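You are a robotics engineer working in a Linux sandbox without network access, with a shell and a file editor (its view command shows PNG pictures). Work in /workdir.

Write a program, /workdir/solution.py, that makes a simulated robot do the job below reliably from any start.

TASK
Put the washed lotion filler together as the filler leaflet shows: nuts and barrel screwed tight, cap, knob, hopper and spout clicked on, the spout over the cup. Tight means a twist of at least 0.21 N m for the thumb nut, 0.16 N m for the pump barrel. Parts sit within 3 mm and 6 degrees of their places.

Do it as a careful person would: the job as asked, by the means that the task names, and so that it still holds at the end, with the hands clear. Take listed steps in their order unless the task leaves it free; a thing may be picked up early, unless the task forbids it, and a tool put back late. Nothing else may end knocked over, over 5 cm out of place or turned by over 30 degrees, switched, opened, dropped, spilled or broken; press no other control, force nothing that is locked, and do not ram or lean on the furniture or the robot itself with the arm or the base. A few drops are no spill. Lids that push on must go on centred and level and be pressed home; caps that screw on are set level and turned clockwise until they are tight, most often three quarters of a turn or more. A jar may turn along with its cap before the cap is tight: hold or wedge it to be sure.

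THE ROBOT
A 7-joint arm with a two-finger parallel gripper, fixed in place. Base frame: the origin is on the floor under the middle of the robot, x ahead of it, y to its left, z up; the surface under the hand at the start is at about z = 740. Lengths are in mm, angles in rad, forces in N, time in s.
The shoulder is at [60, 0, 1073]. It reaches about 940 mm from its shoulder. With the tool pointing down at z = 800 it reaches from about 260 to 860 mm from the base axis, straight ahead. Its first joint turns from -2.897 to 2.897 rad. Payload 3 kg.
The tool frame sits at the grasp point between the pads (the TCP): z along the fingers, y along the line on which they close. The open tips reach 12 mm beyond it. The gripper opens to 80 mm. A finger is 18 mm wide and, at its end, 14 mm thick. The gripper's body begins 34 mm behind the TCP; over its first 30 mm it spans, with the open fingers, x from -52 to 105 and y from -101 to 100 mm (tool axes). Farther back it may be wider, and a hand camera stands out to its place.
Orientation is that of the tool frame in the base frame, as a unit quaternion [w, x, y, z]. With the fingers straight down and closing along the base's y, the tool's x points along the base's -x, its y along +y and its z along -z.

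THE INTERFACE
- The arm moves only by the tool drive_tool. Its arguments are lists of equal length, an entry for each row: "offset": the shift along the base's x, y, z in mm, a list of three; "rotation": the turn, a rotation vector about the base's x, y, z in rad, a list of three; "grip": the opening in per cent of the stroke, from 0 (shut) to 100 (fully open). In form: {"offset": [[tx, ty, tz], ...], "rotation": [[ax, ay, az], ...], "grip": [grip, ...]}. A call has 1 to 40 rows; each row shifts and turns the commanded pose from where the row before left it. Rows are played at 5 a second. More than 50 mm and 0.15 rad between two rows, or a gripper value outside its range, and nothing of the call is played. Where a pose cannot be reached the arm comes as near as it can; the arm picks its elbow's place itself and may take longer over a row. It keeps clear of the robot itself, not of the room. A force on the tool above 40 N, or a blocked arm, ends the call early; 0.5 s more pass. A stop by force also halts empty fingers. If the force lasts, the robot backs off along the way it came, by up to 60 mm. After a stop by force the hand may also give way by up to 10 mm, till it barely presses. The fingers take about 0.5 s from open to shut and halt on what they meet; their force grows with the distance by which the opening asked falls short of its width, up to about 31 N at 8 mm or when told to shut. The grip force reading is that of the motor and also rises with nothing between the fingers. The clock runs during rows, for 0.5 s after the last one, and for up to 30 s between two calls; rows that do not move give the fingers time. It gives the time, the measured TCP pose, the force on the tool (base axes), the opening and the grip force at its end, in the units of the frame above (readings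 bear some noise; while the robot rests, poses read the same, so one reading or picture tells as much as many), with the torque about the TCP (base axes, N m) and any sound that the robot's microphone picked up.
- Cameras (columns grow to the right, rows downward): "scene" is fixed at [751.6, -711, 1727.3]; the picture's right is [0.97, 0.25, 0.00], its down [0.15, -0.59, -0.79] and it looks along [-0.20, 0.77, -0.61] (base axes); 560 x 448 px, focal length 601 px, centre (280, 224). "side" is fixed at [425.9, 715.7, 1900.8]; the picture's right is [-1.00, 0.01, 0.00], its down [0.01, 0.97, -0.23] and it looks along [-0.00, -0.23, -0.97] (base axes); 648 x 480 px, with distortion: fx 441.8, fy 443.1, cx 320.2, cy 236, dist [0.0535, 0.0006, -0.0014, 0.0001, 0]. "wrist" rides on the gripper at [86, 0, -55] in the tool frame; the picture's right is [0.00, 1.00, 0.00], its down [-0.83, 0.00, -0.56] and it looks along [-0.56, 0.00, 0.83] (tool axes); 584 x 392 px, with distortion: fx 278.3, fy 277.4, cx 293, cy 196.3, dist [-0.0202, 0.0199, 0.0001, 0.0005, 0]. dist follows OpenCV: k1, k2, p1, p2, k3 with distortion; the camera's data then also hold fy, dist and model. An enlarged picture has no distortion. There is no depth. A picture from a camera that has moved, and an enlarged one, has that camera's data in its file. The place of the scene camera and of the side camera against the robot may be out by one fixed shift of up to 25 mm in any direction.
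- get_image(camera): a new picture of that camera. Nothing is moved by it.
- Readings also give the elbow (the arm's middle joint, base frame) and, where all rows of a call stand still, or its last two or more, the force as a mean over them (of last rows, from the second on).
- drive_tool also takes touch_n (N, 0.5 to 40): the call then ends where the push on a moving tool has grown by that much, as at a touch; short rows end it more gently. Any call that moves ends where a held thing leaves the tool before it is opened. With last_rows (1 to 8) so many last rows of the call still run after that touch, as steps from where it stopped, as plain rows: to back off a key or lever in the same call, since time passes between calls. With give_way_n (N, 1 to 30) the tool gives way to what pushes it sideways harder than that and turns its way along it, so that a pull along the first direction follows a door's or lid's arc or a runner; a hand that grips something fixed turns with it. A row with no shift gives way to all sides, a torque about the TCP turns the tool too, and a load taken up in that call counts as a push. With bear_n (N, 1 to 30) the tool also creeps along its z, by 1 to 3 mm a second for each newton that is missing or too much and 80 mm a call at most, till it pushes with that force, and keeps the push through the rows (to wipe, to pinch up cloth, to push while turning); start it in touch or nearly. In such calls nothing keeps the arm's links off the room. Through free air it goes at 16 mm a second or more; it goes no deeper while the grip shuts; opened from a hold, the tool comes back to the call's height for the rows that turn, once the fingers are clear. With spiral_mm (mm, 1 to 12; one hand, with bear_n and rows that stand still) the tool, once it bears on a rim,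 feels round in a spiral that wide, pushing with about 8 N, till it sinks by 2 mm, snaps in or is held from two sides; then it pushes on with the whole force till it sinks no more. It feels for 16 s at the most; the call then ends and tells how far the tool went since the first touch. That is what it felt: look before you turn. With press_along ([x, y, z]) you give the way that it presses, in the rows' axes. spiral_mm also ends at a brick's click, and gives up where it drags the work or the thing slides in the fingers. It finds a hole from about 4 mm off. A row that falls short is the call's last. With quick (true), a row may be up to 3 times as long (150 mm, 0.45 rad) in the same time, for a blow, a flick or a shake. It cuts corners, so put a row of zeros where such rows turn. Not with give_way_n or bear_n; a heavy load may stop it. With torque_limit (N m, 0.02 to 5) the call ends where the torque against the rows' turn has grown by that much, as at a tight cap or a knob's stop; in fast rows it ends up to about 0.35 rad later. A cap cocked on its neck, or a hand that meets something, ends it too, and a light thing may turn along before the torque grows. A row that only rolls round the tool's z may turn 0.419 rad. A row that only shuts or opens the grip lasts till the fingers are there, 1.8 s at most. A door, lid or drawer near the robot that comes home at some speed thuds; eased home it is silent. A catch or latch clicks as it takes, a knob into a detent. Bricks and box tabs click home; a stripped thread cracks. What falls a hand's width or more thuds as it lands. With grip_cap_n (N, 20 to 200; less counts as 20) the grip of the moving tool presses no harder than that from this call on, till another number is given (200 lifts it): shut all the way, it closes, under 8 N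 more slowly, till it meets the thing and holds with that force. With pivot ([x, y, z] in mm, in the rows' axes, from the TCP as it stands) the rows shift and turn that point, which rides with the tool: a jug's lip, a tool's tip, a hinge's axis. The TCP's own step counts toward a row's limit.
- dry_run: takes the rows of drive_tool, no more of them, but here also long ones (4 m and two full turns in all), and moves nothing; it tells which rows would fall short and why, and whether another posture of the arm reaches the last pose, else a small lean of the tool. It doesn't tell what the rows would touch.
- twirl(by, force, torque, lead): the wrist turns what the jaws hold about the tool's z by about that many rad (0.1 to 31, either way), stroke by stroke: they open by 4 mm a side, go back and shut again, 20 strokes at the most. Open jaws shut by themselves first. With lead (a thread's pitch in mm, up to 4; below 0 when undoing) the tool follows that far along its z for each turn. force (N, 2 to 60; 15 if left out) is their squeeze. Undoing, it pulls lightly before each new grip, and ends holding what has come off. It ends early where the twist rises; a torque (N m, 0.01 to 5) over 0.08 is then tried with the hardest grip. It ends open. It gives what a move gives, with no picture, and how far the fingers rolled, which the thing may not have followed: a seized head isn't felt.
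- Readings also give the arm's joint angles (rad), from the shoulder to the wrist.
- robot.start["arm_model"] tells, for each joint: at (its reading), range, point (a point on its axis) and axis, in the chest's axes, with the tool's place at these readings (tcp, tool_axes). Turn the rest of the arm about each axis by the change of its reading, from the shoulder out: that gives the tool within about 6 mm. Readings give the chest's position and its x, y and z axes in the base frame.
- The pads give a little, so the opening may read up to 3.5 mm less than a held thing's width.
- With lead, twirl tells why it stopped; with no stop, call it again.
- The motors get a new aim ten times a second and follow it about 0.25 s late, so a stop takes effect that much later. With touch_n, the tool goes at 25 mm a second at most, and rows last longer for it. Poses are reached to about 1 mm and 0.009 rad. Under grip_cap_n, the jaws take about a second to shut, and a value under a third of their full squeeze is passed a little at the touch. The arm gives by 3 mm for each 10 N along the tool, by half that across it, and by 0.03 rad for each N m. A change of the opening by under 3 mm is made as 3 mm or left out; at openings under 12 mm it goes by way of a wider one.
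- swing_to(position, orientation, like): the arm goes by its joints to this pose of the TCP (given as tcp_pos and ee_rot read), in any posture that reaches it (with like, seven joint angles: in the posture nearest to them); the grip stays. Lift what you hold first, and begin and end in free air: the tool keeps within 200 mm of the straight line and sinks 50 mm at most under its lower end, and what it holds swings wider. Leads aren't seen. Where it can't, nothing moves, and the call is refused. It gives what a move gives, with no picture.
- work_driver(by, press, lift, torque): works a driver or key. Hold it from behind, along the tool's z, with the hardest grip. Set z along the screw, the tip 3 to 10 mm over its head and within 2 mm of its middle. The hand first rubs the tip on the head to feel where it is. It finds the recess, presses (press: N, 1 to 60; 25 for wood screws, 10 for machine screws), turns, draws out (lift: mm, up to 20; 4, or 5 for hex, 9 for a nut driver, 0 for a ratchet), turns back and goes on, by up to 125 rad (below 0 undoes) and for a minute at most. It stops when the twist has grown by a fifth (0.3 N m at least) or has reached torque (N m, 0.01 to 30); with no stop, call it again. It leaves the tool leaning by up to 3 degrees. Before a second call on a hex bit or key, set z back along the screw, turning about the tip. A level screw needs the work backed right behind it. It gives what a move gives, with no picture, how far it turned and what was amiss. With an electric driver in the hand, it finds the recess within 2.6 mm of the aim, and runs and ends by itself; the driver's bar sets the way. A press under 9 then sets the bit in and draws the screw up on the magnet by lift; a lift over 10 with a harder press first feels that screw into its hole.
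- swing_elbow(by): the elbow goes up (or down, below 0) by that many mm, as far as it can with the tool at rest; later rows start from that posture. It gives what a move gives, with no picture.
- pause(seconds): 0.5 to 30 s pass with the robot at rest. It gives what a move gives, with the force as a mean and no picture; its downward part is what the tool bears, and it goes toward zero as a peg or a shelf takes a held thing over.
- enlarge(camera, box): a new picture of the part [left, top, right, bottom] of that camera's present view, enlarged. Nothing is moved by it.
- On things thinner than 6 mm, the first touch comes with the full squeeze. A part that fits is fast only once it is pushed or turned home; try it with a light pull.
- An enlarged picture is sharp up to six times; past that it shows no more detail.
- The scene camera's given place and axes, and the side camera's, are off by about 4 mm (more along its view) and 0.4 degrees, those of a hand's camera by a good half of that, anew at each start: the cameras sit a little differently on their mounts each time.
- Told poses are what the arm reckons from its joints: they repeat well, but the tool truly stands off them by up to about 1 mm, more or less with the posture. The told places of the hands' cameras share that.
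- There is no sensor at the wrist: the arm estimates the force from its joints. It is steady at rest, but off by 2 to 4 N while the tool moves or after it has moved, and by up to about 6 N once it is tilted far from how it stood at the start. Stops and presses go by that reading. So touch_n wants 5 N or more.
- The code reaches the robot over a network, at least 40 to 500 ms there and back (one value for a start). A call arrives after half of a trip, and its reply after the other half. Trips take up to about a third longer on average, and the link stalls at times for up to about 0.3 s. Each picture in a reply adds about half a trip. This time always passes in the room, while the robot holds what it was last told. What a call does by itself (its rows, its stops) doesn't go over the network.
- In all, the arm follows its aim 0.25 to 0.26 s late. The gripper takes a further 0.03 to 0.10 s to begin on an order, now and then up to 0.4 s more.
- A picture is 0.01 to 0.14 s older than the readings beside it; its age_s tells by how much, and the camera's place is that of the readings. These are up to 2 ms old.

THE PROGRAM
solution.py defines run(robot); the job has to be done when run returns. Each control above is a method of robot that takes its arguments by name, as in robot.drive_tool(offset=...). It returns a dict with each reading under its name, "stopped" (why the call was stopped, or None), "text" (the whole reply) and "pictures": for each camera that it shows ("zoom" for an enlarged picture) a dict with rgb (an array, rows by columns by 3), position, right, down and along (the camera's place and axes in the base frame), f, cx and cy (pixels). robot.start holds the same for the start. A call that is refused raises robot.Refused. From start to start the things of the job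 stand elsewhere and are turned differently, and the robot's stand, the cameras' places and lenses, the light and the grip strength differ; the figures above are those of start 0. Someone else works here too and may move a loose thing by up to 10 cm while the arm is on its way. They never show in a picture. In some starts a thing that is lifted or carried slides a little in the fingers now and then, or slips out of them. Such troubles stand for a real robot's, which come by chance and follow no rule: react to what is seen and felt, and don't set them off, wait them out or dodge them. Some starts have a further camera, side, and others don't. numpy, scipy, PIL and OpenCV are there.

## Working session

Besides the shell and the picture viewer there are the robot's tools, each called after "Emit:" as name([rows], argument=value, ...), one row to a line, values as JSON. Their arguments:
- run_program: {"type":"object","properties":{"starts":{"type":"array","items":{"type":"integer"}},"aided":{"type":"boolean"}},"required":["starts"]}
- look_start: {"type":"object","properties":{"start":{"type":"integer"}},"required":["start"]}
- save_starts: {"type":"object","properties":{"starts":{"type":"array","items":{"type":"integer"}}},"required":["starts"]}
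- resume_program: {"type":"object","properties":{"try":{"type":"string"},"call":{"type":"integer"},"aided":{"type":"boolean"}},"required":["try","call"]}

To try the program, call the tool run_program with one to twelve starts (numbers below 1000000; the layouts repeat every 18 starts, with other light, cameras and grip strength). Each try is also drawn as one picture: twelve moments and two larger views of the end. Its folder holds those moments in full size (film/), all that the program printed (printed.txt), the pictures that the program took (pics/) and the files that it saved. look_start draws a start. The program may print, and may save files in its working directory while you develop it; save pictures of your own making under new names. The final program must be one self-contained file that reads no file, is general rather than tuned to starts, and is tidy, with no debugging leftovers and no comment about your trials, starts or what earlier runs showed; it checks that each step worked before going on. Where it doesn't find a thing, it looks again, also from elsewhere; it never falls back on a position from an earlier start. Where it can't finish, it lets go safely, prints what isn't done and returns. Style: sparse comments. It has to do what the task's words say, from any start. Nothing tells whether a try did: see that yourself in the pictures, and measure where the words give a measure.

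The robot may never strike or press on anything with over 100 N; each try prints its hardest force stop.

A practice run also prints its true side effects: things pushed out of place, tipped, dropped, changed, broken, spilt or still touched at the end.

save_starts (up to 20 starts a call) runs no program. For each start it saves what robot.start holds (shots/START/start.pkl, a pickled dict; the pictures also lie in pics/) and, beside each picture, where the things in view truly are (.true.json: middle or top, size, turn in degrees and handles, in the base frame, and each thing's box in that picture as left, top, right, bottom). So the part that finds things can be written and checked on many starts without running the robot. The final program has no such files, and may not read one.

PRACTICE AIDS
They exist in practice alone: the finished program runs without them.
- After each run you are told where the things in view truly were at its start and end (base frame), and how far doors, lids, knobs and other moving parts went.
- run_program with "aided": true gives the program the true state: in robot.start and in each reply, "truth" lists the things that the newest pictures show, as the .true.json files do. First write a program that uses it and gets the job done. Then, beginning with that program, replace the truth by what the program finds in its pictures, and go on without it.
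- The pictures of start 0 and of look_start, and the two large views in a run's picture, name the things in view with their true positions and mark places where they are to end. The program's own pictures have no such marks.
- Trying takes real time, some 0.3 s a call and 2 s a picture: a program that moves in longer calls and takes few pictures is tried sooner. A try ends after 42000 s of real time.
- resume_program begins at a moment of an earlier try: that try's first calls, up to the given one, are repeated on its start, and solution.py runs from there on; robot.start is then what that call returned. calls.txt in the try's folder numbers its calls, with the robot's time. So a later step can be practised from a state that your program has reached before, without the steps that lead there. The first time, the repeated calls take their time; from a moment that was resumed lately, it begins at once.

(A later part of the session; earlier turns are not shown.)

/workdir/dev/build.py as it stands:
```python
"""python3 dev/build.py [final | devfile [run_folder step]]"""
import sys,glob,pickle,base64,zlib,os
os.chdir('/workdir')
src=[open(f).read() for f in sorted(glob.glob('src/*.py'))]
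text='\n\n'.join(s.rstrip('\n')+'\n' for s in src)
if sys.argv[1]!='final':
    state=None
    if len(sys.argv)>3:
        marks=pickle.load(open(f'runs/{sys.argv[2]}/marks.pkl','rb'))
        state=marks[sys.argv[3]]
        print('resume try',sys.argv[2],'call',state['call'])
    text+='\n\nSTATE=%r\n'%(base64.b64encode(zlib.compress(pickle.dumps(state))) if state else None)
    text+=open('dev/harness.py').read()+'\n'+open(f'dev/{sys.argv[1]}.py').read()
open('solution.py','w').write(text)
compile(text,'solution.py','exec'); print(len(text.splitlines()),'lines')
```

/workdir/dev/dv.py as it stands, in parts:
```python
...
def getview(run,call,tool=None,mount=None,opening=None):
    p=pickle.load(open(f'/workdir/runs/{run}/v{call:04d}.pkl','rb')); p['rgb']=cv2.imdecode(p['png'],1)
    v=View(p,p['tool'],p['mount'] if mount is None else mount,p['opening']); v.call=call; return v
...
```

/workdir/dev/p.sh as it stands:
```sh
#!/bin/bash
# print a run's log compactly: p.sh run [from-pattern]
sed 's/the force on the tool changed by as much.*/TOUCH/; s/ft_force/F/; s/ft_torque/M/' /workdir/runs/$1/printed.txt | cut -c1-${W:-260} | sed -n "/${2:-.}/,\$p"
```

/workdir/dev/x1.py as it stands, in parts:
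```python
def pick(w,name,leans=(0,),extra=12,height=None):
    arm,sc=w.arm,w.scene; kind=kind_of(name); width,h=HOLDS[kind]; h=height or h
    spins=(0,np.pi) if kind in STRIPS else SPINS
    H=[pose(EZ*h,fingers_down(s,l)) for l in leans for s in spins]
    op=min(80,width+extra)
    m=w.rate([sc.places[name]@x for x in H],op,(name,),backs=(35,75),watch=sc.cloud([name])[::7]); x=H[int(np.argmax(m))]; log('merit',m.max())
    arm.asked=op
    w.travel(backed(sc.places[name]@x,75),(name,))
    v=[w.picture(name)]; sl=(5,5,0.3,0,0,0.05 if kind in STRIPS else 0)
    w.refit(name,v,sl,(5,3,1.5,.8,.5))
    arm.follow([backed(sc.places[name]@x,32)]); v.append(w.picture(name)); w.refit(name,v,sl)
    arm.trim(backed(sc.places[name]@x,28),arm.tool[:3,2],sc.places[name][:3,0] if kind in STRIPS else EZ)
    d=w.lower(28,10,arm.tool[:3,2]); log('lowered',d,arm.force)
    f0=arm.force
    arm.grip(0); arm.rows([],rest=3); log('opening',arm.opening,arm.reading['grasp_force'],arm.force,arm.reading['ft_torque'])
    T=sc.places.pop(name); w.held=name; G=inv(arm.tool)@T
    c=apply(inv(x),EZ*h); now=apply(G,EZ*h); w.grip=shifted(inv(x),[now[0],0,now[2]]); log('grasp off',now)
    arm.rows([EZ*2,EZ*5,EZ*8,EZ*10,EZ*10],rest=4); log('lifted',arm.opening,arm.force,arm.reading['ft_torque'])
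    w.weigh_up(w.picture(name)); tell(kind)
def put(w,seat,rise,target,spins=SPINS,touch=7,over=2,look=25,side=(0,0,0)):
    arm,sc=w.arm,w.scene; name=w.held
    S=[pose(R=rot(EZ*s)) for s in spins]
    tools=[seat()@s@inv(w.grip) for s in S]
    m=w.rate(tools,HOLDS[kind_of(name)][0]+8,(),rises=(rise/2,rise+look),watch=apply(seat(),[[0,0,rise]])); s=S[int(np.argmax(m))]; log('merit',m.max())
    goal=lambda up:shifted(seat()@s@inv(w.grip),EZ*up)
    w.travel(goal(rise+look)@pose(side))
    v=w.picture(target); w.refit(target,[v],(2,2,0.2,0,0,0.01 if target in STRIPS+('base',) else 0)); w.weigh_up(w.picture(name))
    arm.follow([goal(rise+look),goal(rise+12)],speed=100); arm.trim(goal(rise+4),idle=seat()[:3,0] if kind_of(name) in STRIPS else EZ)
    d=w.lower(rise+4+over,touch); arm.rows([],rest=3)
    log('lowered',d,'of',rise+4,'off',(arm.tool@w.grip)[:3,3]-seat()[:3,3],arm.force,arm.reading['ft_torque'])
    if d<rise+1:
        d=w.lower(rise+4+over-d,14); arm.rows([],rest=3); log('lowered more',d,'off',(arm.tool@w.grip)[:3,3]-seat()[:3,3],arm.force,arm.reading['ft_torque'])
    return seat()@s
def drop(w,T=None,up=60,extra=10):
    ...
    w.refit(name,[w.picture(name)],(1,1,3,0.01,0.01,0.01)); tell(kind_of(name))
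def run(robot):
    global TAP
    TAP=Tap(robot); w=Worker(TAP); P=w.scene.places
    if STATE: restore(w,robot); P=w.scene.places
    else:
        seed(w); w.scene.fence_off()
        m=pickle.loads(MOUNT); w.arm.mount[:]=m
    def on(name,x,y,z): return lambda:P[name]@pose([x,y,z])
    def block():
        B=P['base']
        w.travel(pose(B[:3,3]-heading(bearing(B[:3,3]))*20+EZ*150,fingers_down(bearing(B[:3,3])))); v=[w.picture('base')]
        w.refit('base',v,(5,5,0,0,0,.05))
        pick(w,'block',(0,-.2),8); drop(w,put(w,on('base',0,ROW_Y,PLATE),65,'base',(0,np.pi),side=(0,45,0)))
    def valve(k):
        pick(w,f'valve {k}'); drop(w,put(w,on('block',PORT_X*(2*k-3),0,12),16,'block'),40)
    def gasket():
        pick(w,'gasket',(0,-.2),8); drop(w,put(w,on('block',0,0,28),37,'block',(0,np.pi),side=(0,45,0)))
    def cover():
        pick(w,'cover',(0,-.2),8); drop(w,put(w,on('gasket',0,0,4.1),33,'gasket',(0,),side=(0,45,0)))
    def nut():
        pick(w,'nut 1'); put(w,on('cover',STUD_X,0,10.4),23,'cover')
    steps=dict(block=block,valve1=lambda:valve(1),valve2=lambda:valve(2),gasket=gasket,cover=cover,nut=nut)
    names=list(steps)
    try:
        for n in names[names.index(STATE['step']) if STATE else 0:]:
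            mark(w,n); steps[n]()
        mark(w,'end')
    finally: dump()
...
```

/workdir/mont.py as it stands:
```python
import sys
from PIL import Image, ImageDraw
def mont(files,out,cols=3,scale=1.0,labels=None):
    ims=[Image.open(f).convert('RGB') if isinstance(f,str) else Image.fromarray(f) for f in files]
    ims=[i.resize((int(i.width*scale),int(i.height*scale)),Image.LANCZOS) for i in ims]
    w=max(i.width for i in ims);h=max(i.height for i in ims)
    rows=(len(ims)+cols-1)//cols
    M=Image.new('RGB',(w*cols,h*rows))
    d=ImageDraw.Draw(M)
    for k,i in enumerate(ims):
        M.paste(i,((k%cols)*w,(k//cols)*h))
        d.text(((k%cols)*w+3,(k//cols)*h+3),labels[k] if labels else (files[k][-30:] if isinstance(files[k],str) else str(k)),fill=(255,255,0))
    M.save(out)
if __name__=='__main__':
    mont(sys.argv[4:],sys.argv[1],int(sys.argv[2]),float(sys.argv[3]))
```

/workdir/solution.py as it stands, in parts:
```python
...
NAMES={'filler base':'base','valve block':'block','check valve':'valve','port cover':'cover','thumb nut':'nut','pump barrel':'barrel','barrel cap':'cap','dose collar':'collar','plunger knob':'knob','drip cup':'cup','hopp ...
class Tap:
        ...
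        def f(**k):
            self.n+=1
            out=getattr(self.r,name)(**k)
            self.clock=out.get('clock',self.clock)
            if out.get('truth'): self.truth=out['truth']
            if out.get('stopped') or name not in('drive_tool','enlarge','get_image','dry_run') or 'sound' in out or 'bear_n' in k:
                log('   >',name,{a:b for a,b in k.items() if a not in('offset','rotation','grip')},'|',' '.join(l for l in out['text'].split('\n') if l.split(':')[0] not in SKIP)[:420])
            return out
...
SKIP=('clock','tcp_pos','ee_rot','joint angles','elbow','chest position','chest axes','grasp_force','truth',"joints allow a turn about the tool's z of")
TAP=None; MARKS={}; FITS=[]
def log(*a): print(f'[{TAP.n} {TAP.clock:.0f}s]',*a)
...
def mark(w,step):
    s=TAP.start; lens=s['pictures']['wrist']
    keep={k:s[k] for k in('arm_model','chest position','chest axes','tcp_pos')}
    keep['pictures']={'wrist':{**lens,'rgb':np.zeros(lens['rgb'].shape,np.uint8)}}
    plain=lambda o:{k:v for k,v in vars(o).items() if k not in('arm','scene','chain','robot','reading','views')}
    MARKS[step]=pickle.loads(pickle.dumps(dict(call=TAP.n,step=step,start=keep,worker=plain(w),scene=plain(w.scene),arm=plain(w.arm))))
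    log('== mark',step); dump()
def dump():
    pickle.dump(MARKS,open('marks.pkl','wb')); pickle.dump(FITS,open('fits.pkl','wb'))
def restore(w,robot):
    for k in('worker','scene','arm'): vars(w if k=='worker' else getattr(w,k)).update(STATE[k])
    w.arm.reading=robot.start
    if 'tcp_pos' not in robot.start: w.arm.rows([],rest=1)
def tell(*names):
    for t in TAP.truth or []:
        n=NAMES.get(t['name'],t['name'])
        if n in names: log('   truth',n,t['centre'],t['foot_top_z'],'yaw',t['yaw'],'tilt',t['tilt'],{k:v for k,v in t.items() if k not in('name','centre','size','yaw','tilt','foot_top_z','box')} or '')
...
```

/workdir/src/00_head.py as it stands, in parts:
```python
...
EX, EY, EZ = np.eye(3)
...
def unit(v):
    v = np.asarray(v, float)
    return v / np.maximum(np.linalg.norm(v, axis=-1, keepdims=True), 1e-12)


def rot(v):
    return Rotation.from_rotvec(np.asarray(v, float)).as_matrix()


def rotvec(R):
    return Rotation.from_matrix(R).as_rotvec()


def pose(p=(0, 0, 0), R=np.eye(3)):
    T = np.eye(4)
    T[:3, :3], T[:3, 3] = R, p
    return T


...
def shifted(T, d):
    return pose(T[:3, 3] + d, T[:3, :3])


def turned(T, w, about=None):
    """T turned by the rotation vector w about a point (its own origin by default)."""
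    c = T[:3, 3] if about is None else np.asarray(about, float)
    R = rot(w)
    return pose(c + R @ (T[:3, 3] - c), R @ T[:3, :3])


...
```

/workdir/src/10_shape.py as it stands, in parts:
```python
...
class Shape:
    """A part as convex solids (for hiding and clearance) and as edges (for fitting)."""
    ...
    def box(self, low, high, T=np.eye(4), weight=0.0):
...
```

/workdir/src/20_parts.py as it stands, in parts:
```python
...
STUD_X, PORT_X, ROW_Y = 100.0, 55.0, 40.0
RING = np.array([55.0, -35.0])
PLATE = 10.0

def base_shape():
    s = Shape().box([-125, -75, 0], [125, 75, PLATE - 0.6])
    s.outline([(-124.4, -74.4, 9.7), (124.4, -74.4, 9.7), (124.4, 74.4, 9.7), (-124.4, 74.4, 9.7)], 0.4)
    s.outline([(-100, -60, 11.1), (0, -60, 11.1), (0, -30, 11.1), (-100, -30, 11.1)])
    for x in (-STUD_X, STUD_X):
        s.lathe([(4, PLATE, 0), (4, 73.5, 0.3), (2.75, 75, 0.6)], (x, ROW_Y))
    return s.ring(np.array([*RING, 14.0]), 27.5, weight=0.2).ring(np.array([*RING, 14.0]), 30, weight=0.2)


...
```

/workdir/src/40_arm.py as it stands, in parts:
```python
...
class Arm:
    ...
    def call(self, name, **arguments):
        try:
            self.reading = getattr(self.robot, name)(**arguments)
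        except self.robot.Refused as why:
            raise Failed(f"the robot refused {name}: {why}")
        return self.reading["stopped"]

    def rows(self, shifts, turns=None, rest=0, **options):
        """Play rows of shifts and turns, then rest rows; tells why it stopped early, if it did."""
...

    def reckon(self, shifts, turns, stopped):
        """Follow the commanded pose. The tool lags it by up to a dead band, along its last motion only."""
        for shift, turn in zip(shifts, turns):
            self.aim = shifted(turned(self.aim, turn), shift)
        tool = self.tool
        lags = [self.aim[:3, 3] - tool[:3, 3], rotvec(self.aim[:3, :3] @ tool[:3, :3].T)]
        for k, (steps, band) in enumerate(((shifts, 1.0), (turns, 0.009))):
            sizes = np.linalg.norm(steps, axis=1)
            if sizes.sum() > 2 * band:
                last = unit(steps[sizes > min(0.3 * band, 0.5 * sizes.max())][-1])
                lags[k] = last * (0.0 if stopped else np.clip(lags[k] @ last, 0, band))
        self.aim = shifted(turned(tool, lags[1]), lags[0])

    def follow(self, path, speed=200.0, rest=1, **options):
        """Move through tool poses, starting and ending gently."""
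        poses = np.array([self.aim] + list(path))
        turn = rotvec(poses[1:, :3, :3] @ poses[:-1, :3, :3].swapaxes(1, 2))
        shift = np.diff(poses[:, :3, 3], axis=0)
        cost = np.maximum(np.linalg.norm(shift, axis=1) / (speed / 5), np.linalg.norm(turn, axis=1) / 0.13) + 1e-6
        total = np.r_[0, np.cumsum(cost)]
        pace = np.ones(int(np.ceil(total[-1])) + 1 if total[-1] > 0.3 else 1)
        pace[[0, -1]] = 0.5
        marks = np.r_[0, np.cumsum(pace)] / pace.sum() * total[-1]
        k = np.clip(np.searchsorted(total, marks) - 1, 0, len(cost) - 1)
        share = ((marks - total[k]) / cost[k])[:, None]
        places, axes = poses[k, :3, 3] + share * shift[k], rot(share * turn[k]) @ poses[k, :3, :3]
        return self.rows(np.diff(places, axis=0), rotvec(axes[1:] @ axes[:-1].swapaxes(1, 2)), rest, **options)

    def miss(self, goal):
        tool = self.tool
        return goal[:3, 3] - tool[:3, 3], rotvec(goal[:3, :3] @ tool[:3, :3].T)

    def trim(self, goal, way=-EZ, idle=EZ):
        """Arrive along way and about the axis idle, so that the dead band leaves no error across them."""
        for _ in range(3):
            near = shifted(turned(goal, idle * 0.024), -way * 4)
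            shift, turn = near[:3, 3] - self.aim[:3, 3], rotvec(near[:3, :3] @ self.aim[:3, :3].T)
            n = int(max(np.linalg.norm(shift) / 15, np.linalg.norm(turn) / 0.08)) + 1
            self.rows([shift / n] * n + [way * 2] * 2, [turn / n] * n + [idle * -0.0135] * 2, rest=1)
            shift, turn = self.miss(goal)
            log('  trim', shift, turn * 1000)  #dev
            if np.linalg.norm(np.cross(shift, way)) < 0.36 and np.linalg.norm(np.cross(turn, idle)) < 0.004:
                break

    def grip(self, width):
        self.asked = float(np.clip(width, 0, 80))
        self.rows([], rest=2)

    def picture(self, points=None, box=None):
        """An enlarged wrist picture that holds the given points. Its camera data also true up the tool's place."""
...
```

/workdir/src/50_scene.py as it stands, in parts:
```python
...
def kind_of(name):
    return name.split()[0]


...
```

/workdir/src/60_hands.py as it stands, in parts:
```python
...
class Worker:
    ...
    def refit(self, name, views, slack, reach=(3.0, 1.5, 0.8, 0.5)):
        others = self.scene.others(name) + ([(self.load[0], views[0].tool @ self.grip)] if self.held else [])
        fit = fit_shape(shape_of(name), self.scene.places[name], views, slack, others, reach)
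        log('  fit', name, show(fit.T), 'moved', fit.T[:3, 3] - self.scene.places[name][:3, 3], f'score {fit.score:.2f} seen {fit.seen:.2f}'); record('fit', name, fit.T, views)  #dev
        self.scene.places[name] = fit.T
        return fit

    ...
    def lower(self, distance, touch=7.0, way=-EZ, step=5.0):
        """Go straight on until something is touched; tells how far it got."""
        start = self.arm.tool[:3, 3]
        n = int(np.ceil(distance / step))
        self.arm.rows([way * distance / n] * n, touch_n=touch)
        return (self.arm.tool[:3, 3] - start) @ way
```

View /tmp/m.png

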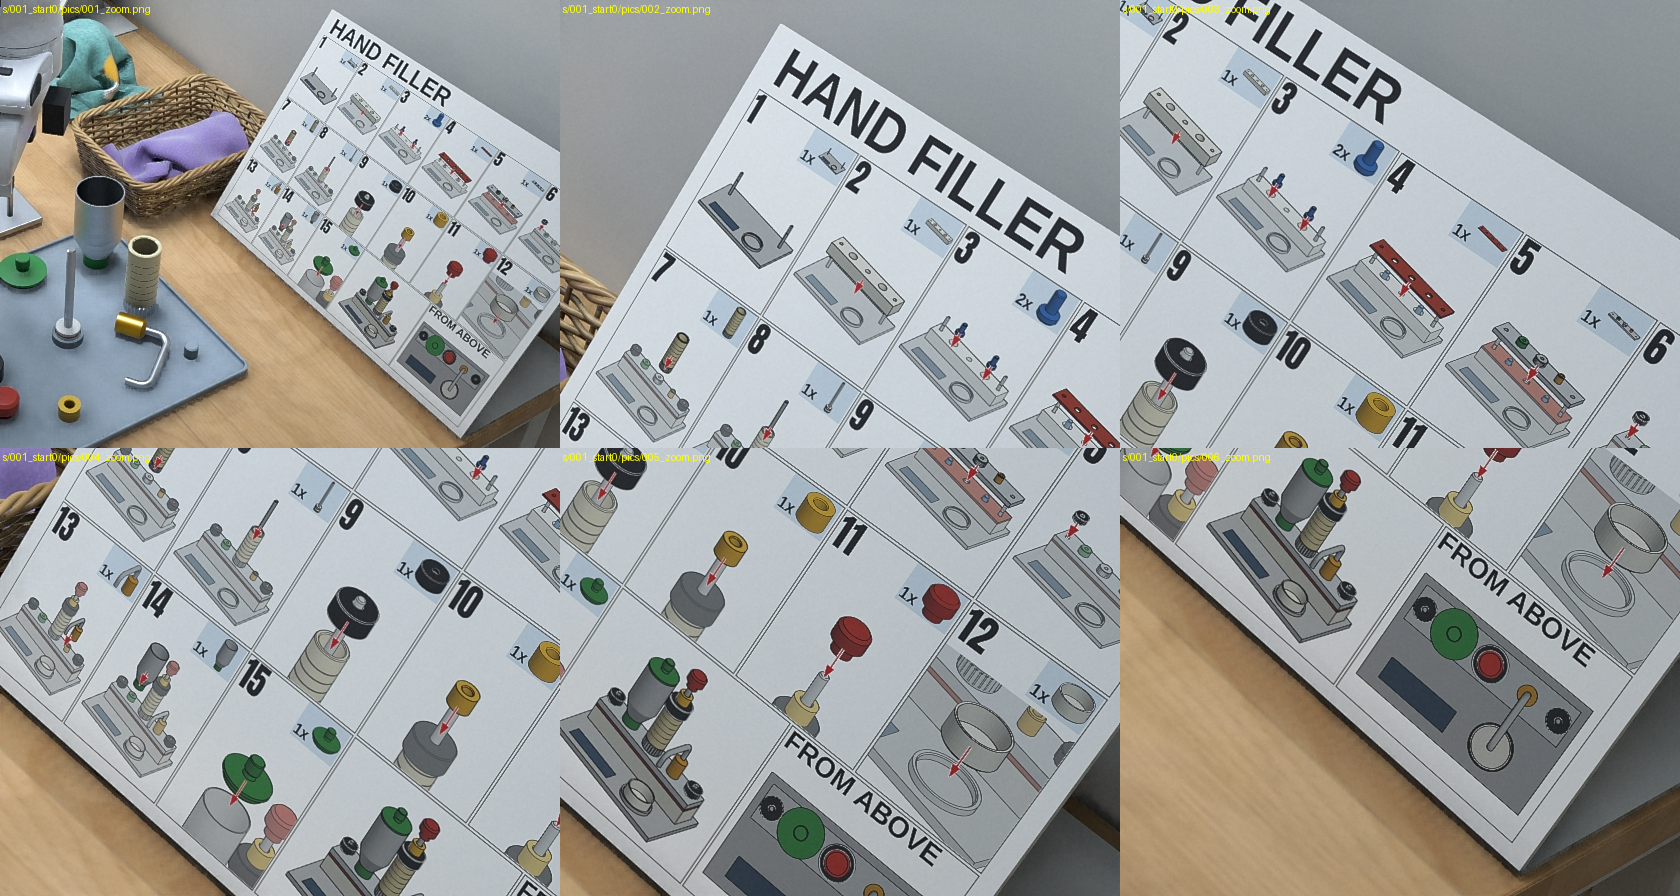

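```bash
cd /workdir && python3 - <<'E'
s=open('src/20_parts.py').read()
s=s.replace('PLATE = 10.0','PLATE = 11.0').replace('Shape().box([-125, -75, 0], [125, 75, PLATE - 0.6])','Shape().box([-125, -75, 0], [125, 75, 9.4])').replace('[(4, PLATE, 0), (4, 73.5','[(4, 10, 0), (4, 73.5')
open('src/20_parts.py','w').write(s)
s=open('src/40_arm.py').read()
a=s.index("    def reckon("); b=s.index("    def follow(")
s=s[:a]+'''    def reckon(self, shifts, turns, stopped):
        """Keep track of the commanded pose, from which the tool strays within a dead band."""
        tool = self.tool
        if stopped:
            way = unit(shifts.sum(axis=0))
            self.aim = shifted(self.aim, way * ((tool[:3, 3] - self.aim[:3, 3]) @ way))
        else:
            for shift, turn in zip(shifts, turns):
                self.aim = shifted(turned(self.aim, turn), shift)
        shift, turn = self.miss(self.aim)
        log('   lag', shift, turn * 1000, 'after', shifts[-1:], turns[-1:] * 1000) if LAG else 0  #dev
        if stopped and turns.any() or np.linalg.norm(shift) > 1.6 or np.linalg.norm(turn) > 0.014:
            self.aim = tool

'''+s[b:]
a=s.index("    def trim("); b=s.index("    def grip(")
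s=s[:a]+'''    def trim(self, goal, way=-EZ, idle=EZ):
        """Arrive along way and about the axis idle, so that the dead band leaves little error across them."""
        for _ in range(3):
            near = shifted(turned(goal, idle * 0.027), -way * 4)
            shift, turn = near[:3, 3] - self.aim[:3, 3], rotvec(near[:3, :3] @ self.aim[:3, :3].T)
            n = int(max(np.linalg.norm(shift) / 15, np.linalg.norm(turn) / 0.08)) + 1
            self.rows([shift / n] * n + [way * 2] * 2, [turn / n] * n + [idle * -0.0135] * 2, rest=1)
            shift, turn = self.miss(goal)
            shift, turn = shift - way * (shift @ way), turn - idle * (turn @ idle)
            log('  trim', shift, turn * 1000)  #dev
            if np.linalg.norm(shift) < 0.55 and np.linalg.norm(turn) < 0.005:
                break
            self.aim = shifted(turned(self.aim, -0.5 * turn), -0.5 * shift)

'''+s[b:]
open('src/40_arm.py','w').write(s)
s=open('dev/harness.py').read()
s=s.replace("TAP=None;","LAG=False; TAP=None;")
s+='''def reseed(w,name):
    c=[t for t in TAP.truth if NAMES.get(t['name'],t['name'])==kind_of(name)]
    t=min(c,key=lambda t:np.linalg.norm(np.array(t['centre'])-w.scene.places[name][:3,3]))
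    T=pose(t['centre'],rot(EZ*np.radians(t['yaw']))); T[2,3]=t['foot_top_z'][0]; w.scene.places[name]=T; log('RESEED',name,T[:3,3])
'''
open('dev/harness.py','w').write(s)
s=open('dev/x1.py').read()
s=s.replace("    w.refit(name,v,sl,(5,3,1.5,.8,.5))\n","""    if w.refit(name,v,sl,(5,3,1.5,.8,.5)).score<0.5:
        arm.picture(box=[0,0,584,392]); reseed(w,name); return pick(w,name,leans,extra,height)
""")
s=s.replace("""    if d<rise+1:
        d=w.lower(rise+4+over-d,14); arm.rows([],rest=3);""","""    if d<rise+1:
        arm.rows([],rest=3,bear_n=10,spiral_mm=3); arm.aim=arm.tool; log('spiral off',(arm.tool@w.grip)[:3,3]-seat()[:3,3])
        d=w.lower(max(1,(arm.tool@w.grip)[2,3]-seat()[2,3]+over),12); arm.rows([],rest=3);""")
s=s.replace("""        pick(w,'nut 1'); put(w,on('cover',STUD_X,0,10.4),23,'cover')
""","""        pick(w,'nut 1'); put(w,on('cover',STUD_X,0,10.4),22,'cover',over=-10)
""")
s=s.replace("    if d<rise+1:","    if d<rise+1 and over>0:").replace("    TAP=Tap(robot);","    global LAG; LAG=True\n    TAP=Tap(robot);")
open('dev/x1.py','w').write(s)
E
python3 dev/build.py x1 009_start0 cover
```

```text
resume try 009_start0 call 95
1015 lines
```

Emit:
resume_program(try="009_start0", call=95, aided=true)

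```text
start 0: the program ran to its end; ended at 199 s after 42 calls; force stops 0; side effects: fill nut0 is still touched; picture: runs/010_start0/film.png
truly, at the start (base frame, mm): filler base middle [361.0, 452.0, 777.0], turned -46.0 degrees; valve block middle [213.0, 739.0, 759.0], turned -45.0 degrees; check valve middle [-35.0, 633.0, 759.0], turned 179.0 degrees; check valve middle [46.0, 601.0, 759.0], turned 134.0 degrees; gasket middle [103.0, 629.0, 755.0], turned -45.0 degrees; port cover middle [158.0, 684.0, 766.0], turned -45.0 degrees; piston middle [576.0, 221.0, 812.0], turned -45.0 degrees; dose collar middle [602.0, 112.0, 753.0], turned -135.0 degrees; drip cup middle [415.0, 220.0, 756.0], turned -117.0 degrees; hopper lid middle [501.0, 309.0, 760.0], turned -5.0 degrees; thumb nut middle [74.0, 553.0, 753.0], turned -45.0 degrees; thumb nut middle [213.0, 385.0, 748.0], turned -146.0 degrees; pump barrel middle [647.0, 292.0, 792.0], turned -45.0 degrees; barrel cap middle [498.0, 143.0, 754.0], turned -45.0 degrees; plunger knob middle [534.0, 97.0, 758.0], turned 118.0 degrees; spout middle [657.0, 210.0, 754.0], turned 82.0 degrees
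truly, at the end (base frame, mm): filler base middle [361.0, 452.0, 777.0], turned -46.0 degrees; valve block middle [390.0, 480.0, 765.0], turned -46.0 degrees; check valve middle [351.0, 519.0, 777.0], turned 141.0 degrees; check valve middle [428.0, 441.0, 777.0], turned 89.0 degrees; gasket middle [390.0, 479.0, 781.0], turned -46.0 degrees; port cover middle [389.0, 480.0, 796.0], turned -46.0 degrees; piston middle [576.0, 221.0, 812.0], turned -45.0 degrees; dose collar middle [602.0, 112.0, 753.0], turned -135.0 degrees; drip cup middle [415.0, 220.0, 756.0], turned -117.0 degrees; hopper lid middle [501.0, 309.0, 760.0], turned -5.0 degrees; thumb nut middle [459.0, 408.0, 811.0], turned -91.0 degrees; thumb nut middle [213.0, 385.0, 748.0], turned -146.0 degrees; pump barrel middle [647.0, 292.0, 792.0], turned -45.0 degrees; barrel cap middle [498.0, 143.0, 754.0], turned -45.0 degrees; plunger knob middle [534.0, 97.0, 758.0], turned 118.0 degrees; spout middle [657.0, 210.0, 754.0], turned 82.0 degrees
z[  0.   0. 100.] yaw-45.0 moved [-0.5  -0.09  0.07] score 0.92 seen 1.00
[122 179s]    lag [-0.35  0.65  0.23] [ 1.41 -2.45  4.69] after [[  0.01   0.06 -10.81]] [[-0. -0. -0.]]
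[123 179s]   fit nut 1 [ 73.61 552.93 745.24] z[  0.   0. 100.] yaw-45.0 moved [0.11 0.02 0.18] score 0.91 seen 1.00
[124 181s]    lag [-0.84  0.36  0.5 ] [ 1.41 -2.45 -6.  ] after [[-0. -0. -2.]] [[ -0.   -0.  -13.5]]
[124 181s]   trim [-0.84  0.36  0.  ] [ 1.41 -2.45  0.  ]
[125 182s]    lag [-0.14 -0.14 -0.1 ] [ 1.41 -2.45 -6.  ] after [[-0. -0. -2.]] [[ -0.   -0.  -13.5]]
[125 182s]   trim [-0.14 -0.14  0.  ] [ 1.41 -2.45  0.  ]
[126 184s]    lag [-0.61 -0.18  0.5 ] [ 1.41 -2.45 -6.  ] after [[-0.01 -0.01 -4.67]] [[0. 0. 0.]]
[126 184s] lowered 28.59890788475617 [ 0.3 -0.6  1. ]
[127 186s]    lag [-0.61 -0.18  0.3 ] [ 1.41 -2.45 -6.  ] after [] []
[128 187s]    lag [-0.61 -0.18  0.3 ] [ 1.41 -2.45 -6.  ] after [] []
[128 187s] opening 28.7 31.3 [ 0.28 -0.49  0.96] [0.1, -0.14, -0.19]
[128 187s] grasp off [-0.4   0.39 -0.3 ]
[129 189s]    lag [-0.41  0.02  0.6 ] [ 1.41 -2.45 -6.  ] after [[ 0.  0. 10.]] [[0. 0. 0.]]
[129 189s] lifted 28.7 [-0.47 -0.66 -1.21] [-0.02, -0.17, -0.22]
[130 189s]   in hand nut 1 [-0.04 -0.16 -0.08] [ 0.01 -0.05  0.  ] score 0.96 seen 0.77
[130 189s]    truth nut [74.0, 553.0, 788.0] [780.0, 797.0] yaw -45.0 tilt 0 
[130 189s]    truth nut [213.0, 385.0, 748.0] [740.0, 757.0] yaw -146.0 tilt 0 
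[130 189s] merit 0.6691579264850321
[131 193s]    lag [-0.3   0.32  0.15] [-3.51  6.09 -5.03] after [[17.59 -6.61  2.77]] [[ -0.14  -0.23 -36.67]]
[131 193s] travel [458.73 407.93 854.19] top 826 room 20.4 miss [0.46 0.86] q [ 0.34  0.44  0.45  2.14 -0.34  0.62 -0.8 ] [ 0.8   0.4  -0.    2.15 -0.01  0.6  -1.02]
[132 193s]   fit cover [388.42 479.25 782.87] z[ -0.23   0.19 100.  ] yaw-45.7 moved [-0.51 -0.62 -0.  ] score 0.90 seen 0.15
[133 193s]   in hand nut 1 [ 0.09  0.01 -0.05] [ 0.04 -0.06  0.  ] score 0.93 seen 0.77
[134 195s]    lag [-0.13 -0.08  0.75] [-5.42  4.73 -5.4 ] after [[ 0.    0.   -7.26]] [[0. 0. 0.]]
[135 196s]    lag [-0.23 -0.28  0.45] [-3.13 -2.11 -3.8 ] after [[-0. -0. -2.]] [[ -0.   -0.  -13.5]]
[135 196s]   trim [-0.23 -0.28  0.  ] [-3.13 -2.11  0.  ]
[136 198s]    lag [-0.33 -0.58  0.65] [-3.13 -2.11 -3.8 ] after [[-0. -0. -4.]] [[0. 0. 0.]]
[137 199s]    lag [-0.33 -0.58  0.65] [-3.13 -2.11 -3.8 ] after [] []
[137 199s] lowered 16.200000000000045 of 26 off [0.3  0.63 9.35] [-0.31 -0.54  0.48] [0.09, 0.04, -0.16]
[137 199s] == mark end
```

```bash
cd /workdir && W=330 dev/p.sh 010_start0 | head -52; head -3 runs/010_start0/calls.txt; tail -2 runs/010_start0/calls.txt
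```

```text
[95 0s] == mark cover
[95 0s] merit 0.9952495290231554
[96 140s]    lag [ 0.03 -0.59  0.11] [3.38 2.93 0.49] after [[-14.53  12.81  -0.69]] [[-0.02  0.28  0.98]]
[96 140s] travel [158. 684. 839.] top 844 room 25.0 miss [0.61 0.45] q [ 0.98  0.81  0.53  1.6  -0.51  0.87 -0.64] [ 1.43  0.72 -0.    1.62 -0.    0.8  -0.93]
[97 140s]   fit cover [157.9  683.82 752.82] z[  0.   0. 100.] yaw-44.9 moved [-0.1  -0.18 -0.18] score 0.91 seen 0.86
[98 142s]    lag [ 0.11 -0.78 -0.03] [3.37 2.93 3.85] after [[  0.04   0.05 -10.76]] [[ 0.   -0.    0.38]]
[99 142s]   fit cover [157.81 683.92 752.7 ] z[  0.   0. 100.] yaw-44.9 moved [-0.09  0.11 -0.13] score 0.90 seen 0.86
[100 144s]    lag [-0.25 -0.68  0.21] [4.46 0.32 3.79] after [[ 0.01 -0.01 -2.  ]] [[-9.56  9.53 -0.  ]]
[100 144s]   trim [-0.25 -0.68  0.  ] [2.38 2.39 3.79]
[101 146s]    lag [ 0.25 -0.38  0.11] [-4.02  5.99  1.94] after [[ 0.01 -0.01 -2.  ]] [[-9.56  9.53 -0.  ]]
[101 146s]   trim [ 0.25 -0.38  0.  ] [0.99 0.99 1.94]
[102 148s]    lag [0.32 0.13 0.61] [-4.02  5.99  1.94] after [[ 0.03  0.02 -4.67]] [[0. 0. 0.]]
[102 148s] lowered 28.49825443438036 [-1.3 -0.9  0.3]
[103 149s]    lag [0.12 0.23 0.21] [-3.38 -2.93 -2.52] after [] []
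[104 150s]    lag [0.32 0.23 0.21] [-2.61 -1.08 -2.52] after [] []
[104 150s] opening 50.0 30.9 [-1.29 -0.98  0.77] [0.15, -0.06, -0.26]
[104 150s] grasp off [ 0.02 -0.19 -0.21]
[105 153s]    lag [ 0.72 -0.37  0.41] [-3.38 -2.93 -2.52] after [[ 0.  0. 10.]] [[0. 0. 0.]]
[105 153s] lifted 50.0 [-0.51 -0.44 -5.19] [0.08, -0.18, -0.11]
[106 153s]   in hand cover [ 0.01 -0.19 -0.02] [-0.11  0.34 -0.27] score 0.88 seen 0.58
[106 153s]    truth cover [158.0, 684.0, 801.0] [788.0, 814.0] yaw -45.0 tilt 0 
[106 153s] merit 0.7132250588432356
[107 156s]    lag [-0.44  0.54  0.92] [ 0.49  1.35 -2.97] after [[ 11.73 -13.83   0.  ]] [[-0.06 -0.14 -1.07]]
[107 156s] travel [357.71 447.78 851.82] top 852 room 25.0 miss [1.16 0.33] q [ 0.38  0.4   0.58  2.25 -0.4   0.58 -1.09] [ 0.98  0.33  0.    2.27  0.    0.54 -1.36]
[108 156s]   fit gasket [390.03 479.13 779.  ] z[ -0.1    0.08 100.  ] yaw-45.7 moved [-0.12 -0.12 -0.  ] score 1.00 seen 0.09
[109 156s]   in hand cover [ 0.02  0.01 -0.  ] [-0.05  0.04 -0.03] score 0.87 seen 0.58
[110 158s]    lag [0.69 0.28 0.57] [ 1.13  1.25 -5.64] after [[ 0.    0.   -9.61]] [[0. 0. 0.]]
[111 160s]    lag [-0.41 -0.12  0.47] [ 1.13  1.25 -3.8 ] after [[-0. -0. -2.]] [[-9.43  9.66 -0.02]]
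[111 160s]   trim [-0.41 -0.12  0.  ] [ 1.21  1.17 -3.8 ]
[112 162s]    > drive_tool {'touch_n': 7} | F: [0.1, -0.9, -1.7] M: [0.34, 0.14, -0.09] opening: 50.0 stopped in row 7: TOUCH
[112 162s]    lag [-0.01  0.18  0.  ] [ 1.13  1.25 -3.8 ] after [[-0.   -0.   -4.88]] [[0. 0. 0.]]
[113 163s]    lag [-0.01  0.08  0.  ] [ 1.13  1.25 -3.8 ] after [] []
[113 163s] lowered 26.799999999999955 of 37 off [ 0.02 -0.09  9.73] [ 0.05 -0.98 -2.05] [0.27, 0.08, -0.09]
[114 168s]    > drive_tool {'bear_n': 10, 'spiral_mm': 3} | F: [0.2, -1.1, -3.7] mean force: [-0.59, -1.26, 4.27] M: [-0.05, -0.07, -0.1] opening: 50.0 the tool went since the first touch: [-1.6, 1.0, -9.9] stopped in row 3: it sank and bears again, or is held from two sides; the commanded pose is now the measured one
[114 168s]    lag [ 1.49 -1.42 10.  ] [-4.39  3.58 -1.17] after [] []
[114 168s] spiral off [-1.45  1.47 -0.27]
[115 169s]    lag [-0.3   0.   -1.73] [ 0.   -0.01  1.84] after [[-0.   -0.   -1.73]] [[0. 0. 0.]]
[116 170s]    lag [0. 0. 0.] [ 1.06 -2.62 -0.01] after [] []
[116 170s] lowered more 0.0 off [-1.18  1.46 -0.27] [ 0.34 -1.03  2.83] [-0.16, 0.04, -0.09]
[117 172s]    lag [0.3 0.2 0. ] [ 1.06 -2.62 -0.01] after [] []
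[118 174s]    lag [0.4 0.  1.7] [-0.  0. -0.] after [[-0.05 -0.03 10.  ]] [[-0.18  0.44  0.  ]]
[119 174s]   fit cover [388.93 479.86 782.87] z[ -0.23   0.19 100.  ] yaw-45.7 moved [-1.1   0.74 -0.23] score 0.88 seen 0.81
[119 174s]    truth cover [389.0, 480.0, 796.0] [783.0, 809.0] yaw -46.0 tilt 0 
[119 174s] == mark nut
[119 174s] merit 0.9995634758712514
[120 177s]    lag [-0.58  0.12  0.08] [ 1.93 -0.52  2.24] after [[-17.45   4.05  -0.99]] [[-0.35 -0.07 15.42]]
[120 177s] travel [ 74. 553. 834.] top 842 room 25.0 miss [0.6 0.3] q [ 0.85  0.52  0.66  2.18 -0.55  0.61 -0.69] [ 1.55  0.4  -0.    2.21 -0.    0.53 -1.07]
[121 177s]   fit nut 1 [ 73.5  552.91 745.07] z[  0.   0. 100.] yaw-45.0 moved [-0.5  -0.09  0.07] score 0.92 seen 1.00
[122 179s]    lag [-0.35  0.65  0.23] [ 1.41 -2.45  4.69] after [[  0.01   0.06 -10.81]] [[-0. -0. -0.]]
[123 179s]   fit nut 1 [ 73.61 552.93 745.24] z[  0.   0. 100.] yaw-45.0 moved [0.11 0.02 0.18] score 0.91 seen 1.00
[124 181s]    lag [-0.84  0.36  0.5 ] [ 1.41 -2.45 -6.  ] after [[-0. -0. -2.]] [[ -0.   -0.  -13.5]]
[124 181s]   trim [-0.84  0.36  0.  ] [ 1.41 -2.45  0.  ]
1 2.6 s drive_tool
2 2.8 s enlarge
3 6.9 s drive_tool
136 197.8 s drive_tool
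137 199.1 s drive_tool
```

```bash
cd /workdir && python3 - <<'E'
s=open('dev/x1.py').read()
open('dev/lib1.py','w').write(s[:s.index('def run(robot)')])
E
cat dev/lib1.py > dev/x3.py; cat >> dev/x3.py <<'E'
def run(robot):
    global TAP
    TAP=Tap(robot); w=Worker(TAP); restore(w,robot); P=w.scene.places; arm=w.arm
    z=lambda:(arm.tool@w.grip)[2,3]-P['cover'][2,3]-10.4
    d=w.lower(12,6,step=2); log('nut at',z())
    mark(w,'nutdown')
    for by in (1.5,6.3,12,12):
        j=arm.joints
        arm.call('twirl',by=by,force=15,torque=0.3,lead=1.25); arm.aim=arm.tool
        print(arm.reading['text']); log('z',z(),'joints',arm.joints-j,{k:v for k,v in arm.reading.items() if k not in SKIP+('text',)})
        arm.asked=arm.opening
        v=arm.picture(box=[150,200,440,392]); tell('nut')
    dump()
E
python3 dev/build.py x3 010_start0 end
```

```text
resume try 010_start0 call 137
998 lines
```

Emit:
resume_program(try="010_start0", call=137, aided=true)

```text
start 0: the program ran to its end; ended at 337 s after 9 calls; force stops 0; side effects: none; picture: runs/011_start0/film.png
truly, at the start (base frame, mm): filler base middle [361.0, 452.0, 777.0], turned -46.0 degrees; valve block middle [213.0, 739.0, 759.0], turned -45.0 degrees; check valve middle [-35.0, 633.0, 759.0], turned 179.0 degrees; check valve middle [46.0, 601.0, 759.0], turned 134.0 degrees; gasket middle [103.0, 629.0, 755.0], turned -45.0 degrees; port cover middle [158.0, 684.0, 766.0], turned -45.0 degrees; piston middle [576.0, 221.0, 812.0], turned -45.0 degrees; dose collar middle [602.0, 112.0, 753.0], turned -135.0 degrees; drip cup middle [415.0, 220.0, 756.0], turned -117.0 degrees; hopper lid middle [501.0, 309.0, 760.0], turned -5.0 degrees; thumb nut middle [74.0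, 553.0, 753.0], turned -45.0 degrees; thumb nut middle [213.0, 385.0, 748.0], turned -146.0 degrees; pump barrel middle [647.0, 292.0, 792.0], turned -45.0 degrees; barrel cap middle [498.0, 143.0, 754.0], turned -45.0 degrees; plunger knob middle [534.0, 97.0, 758.0], turned 118.0 degrees; spout middle [657.0, 210.0, 754.0], turned 82.0 degrees
truly, at the end (base frame, mm): filler base middle [361.0, 452.0, 777.0], turned -46.0 degrees; valve block middle [390.0, 479.0, 765.0], turned -46.0 degrees; check valve middle [351.0, 519.0, 777.0], turned 141.0 degrees; gasket middle [390.0, 479.0, 781.0], turned -46.0 degrees; port cover middle [389.0, 480.0, 796.0], turned -46.0 degrees; piston middle [576.0, 221.0, 812.0], turned -45.0 degrees; dose collar middle [602.0, 112.0, 753.0], turned -135.0 degrees; drip cup middle [415.0, 220.0, 756.0], turned -117.0 degrees; hopper lid middle [501.0, 309.0, 760.0], turned -5.0 degrees; thumb nut middle [459.0, 408.0, 803.0], turned -114.0 degrees; thumb nut middle [213.0, 385.0, 748.0], turned -146.0 degrees; pump barrel middle [647.0, 292.0, 792.0], turned -45.0 degrees; barrel cap middle [498.0, 143.0, 754.0], turned -45.0 degrees; plunger knob middle [534.0, 97.0, 758.0], turned 118.0 degrees; spout middle [657.0, 210.0, 754.0], turned 82.0 degrees; hopper middle [582.0, 357.0, 800.0], turned -45.0 degrees
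1], 'mean force': [-1.22, -1.17, -0.27], 'ft_torque': [0.1, -0.17, -0.12], 'opening': 44.6, 'fingers rolled': 6.301, 'strokes': 4, 'pictures': {}}
[142 235s]    truth nut [459.0, 408.0, 807.0] [799.0, 816.0] yaw -178.0 tilt 0 
[142 235s]    truth nut [213.0, 385.0, 748.0] [740.0, 757.0] yaw -146.0 tilt 0 
[143 286s]    > twirl {'by': 12, 'force': 15, 'torque': 0.3, 'lead': 1.25} | ft_force: [-0.4, -0.4, -0.7] mean force: [-0.24, -0.58, -0.6] ft_torque: [-0.02, -0.01, -0.16] opening: 44.8 fingers rolled: 12.008 strokes: 6
clock: 285.5
tcp_pos: [459.0, 407.7, 810.8]
ee_rot: [0.01, -0.415, 0.91, -0.009]
ft_force: [-0.4, -0.4, -0.7]
mean force: [-0.24, -0.58, -0.6]
ft_torque: [-0.02, -0.01, -0.16]
opening: 44.8
grasp_force: 0.2
joint angles: [0.824, 0.49, -0.023, 2.145, -0.028, 0.492, -0.031]
elbow: [211.9, 161.0, 1312.8]
chest position: [-0.0, -0.0, 1072.9]
chest axes: [[1.0, 0.0, 0.0], [0.0, 1.0, 0.0], [0.0, 0.0, 1.0]]
fingers rolled: 12.008
strokes: 6
[143 286s] z 3.7777766953679244 joints [-0.05  0.    0.05  0.01 -0.08 -0.03 -0.49] {'stopped': None, 'ft_force': [-0.4, -0.4, -0.7], 'mean force': [-0.24, -0.58, -0.6], 'ft_torque': [-0.02, -0.01, -0.16], 'opening': 44.8, 'fingers rolled': 12.008, 'strokes': 6, 'pictures': {}}
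[144 286s]    truth nut [459.0, 408.0, 805.0] [797.0, 814.0] yaw -146.0 tilt 0 
[144 286s]    truth nut [213.0, 385.0, 748.0] [740.0, 757.0] yaw -146.0 tilt 0 
[145 336s]    > twirl {'by': 12, 'force': 15, 'torque': 0.3, 'lead': 1.25} | ft_force: [-0.6, -2.1, -0.4] mean force: [-0.66, -2.09, -0.39] ft_torque: [0.18, -0.11, -0.24] opening: 44.8 fingers rolled: 12.008 strokes: 6
clock: 336.3
tcp_pos: [458.9, 408.3, 808.5]
ee_rot: [0.004, -0.649, 0.761, -0.013]
ft_force: [-0.6, -2.1, -0.4]
mean force: [-0.66, -2.09, -0.39]
ft_torque: [0.18, -0.11, -0.24]
opening: 44.8
grasp_force: 0.0
joint angles: [0.682, 0.503, 0.11, 2.135, -0.166, 0.506, -0.489]
elbow: [227.9, 148.1, 1311.0]
chest position: [-0.0, -0.0, 1072.9]
chest axes: [[1.0, 0.0, 0.0], [0.0, 1.0, 0.0], [0.0, 0.0, 1.0]]
fingers rolled: 12.008
strokes: 6
[145 336s] z 1.2167562899842093 joints [-0.14  0.01  0.13 -0.01 -0.14  0.01 -0.46] {'stopped': None, 'ft_force': [-0.6, -2.1, -0.4], 'mean force': [-0.66, -2.09, -0.39], 'ft_torque': [0.18, -0.11, -0.24], 'opening': 44.8, 'fingers rolled': 12.008, 'strokes': 6, 'pictures': {}}
[146 336s]    truth nut [459.0, 408.0, 803.0] [794.0, 811.0] yaw -114.0 tilt 0 
[146 336s]    truth nut [213.0, 385.0, 748.0] [740.0, 757.0] yaw -146.0 tilt 0
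```

```bash
cd /workdir && W=330 dev/p.sh 011_start0 | grep '^\[' | head -12; python3 -c "
exec(open('/workdir/dev/dv.py').read())
mont([getview('011_start0',c).rgb for c in (140,142,144,146)],'/tmp/f.png',4,0.7)"
```

```text
[138 200s]    > drive_tool {'touch_n': 6} | F: [-0.1, -0.3, 1.6] M: [-0.01, 0.0, -0.14] opening: 28.7 stopped in row 3: TOUCH
[138 200s] nut at 7.2536459306501
[138 200s] == mark nutdown
[139 207s]    > twirl {'by': 1.5, 'force': 15, 'torque': 0.3, 'lead': 1.25} | F: [-0.3, -1.2, 0.0] mean force: [-0.24, -1.04, -0.08] M: [0.09, 0.06, -0.14] opening: 44.6 fingers rolled: 1.501 strokes: 2
[139 207s] z 6.8536459306501225 joints [ 0.29 -0.04 -0.28  0.01  0.27 -0.04  1.32] {'stopped': None, 'F': [-0.3, -1.2, 0.0], 'mean force': [-0.24, -1.04, -0.08], 'M': [0.09, 0.06, -0.14], 'opening': 44.6, 'fingers rolled': 1.501, 'strokes': 2, 'pictures': {}}
[140 207s]    truth nut [459.0, 408.0, 809.0] [800.0, 817.0] yaw -177.0 tilt 0 
[140 207s]    truth nut [213.0, 385.0, 748.0] [740.0, 757.0] yaw -146.0 tilt 0 
[141 235s]    > twirl {'by': 6.3, 'force': 15, 'torque': 0.3, 'lead': 1.25} | F: [-1.2, -1.3, -0.1] mean force: [-1.22, -1.17, -0.27] M: [0.1, -0.17, -0.12] opening: 44.6 fingers rolled: 6.301 strokes: 4
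[141 235s] z 5.659892442478144 joints [ 0.21  0.   -0.2  -0.    0.17 -0.   -0.09] {'stopped': None, 'F': [-1.2, -1.3, -0.1], 'mean force': [-1.22, -1.17, -0.27], 'M': [0.1, -0.17, -0.12], 'opening': 44.6, 'fingers rolled': 6.301, 'strokes': 4, 'pictures': {}}
[142 235s]    truth nut [459.0, 408.0, 807.0] [799.0, 816.0] yaw -178.0 tilt 0 
[142 235s]    truth nut [213.0, 385.0, 748.0] [740.0, 757.0] yaw -146.0 tilt 0 
[143 286s]    > twirl {'by': 12, 'force': 15, 'torque': 0.3, 'lead': 1.25} | F: [-0.4, -0.4, -0.7] mean force: [-0.24, -0.58, -0.6] M: [-0.02, -0.01, -0.16] opening: 44.8 fingers rolled: 12.008 strokes: 6
```

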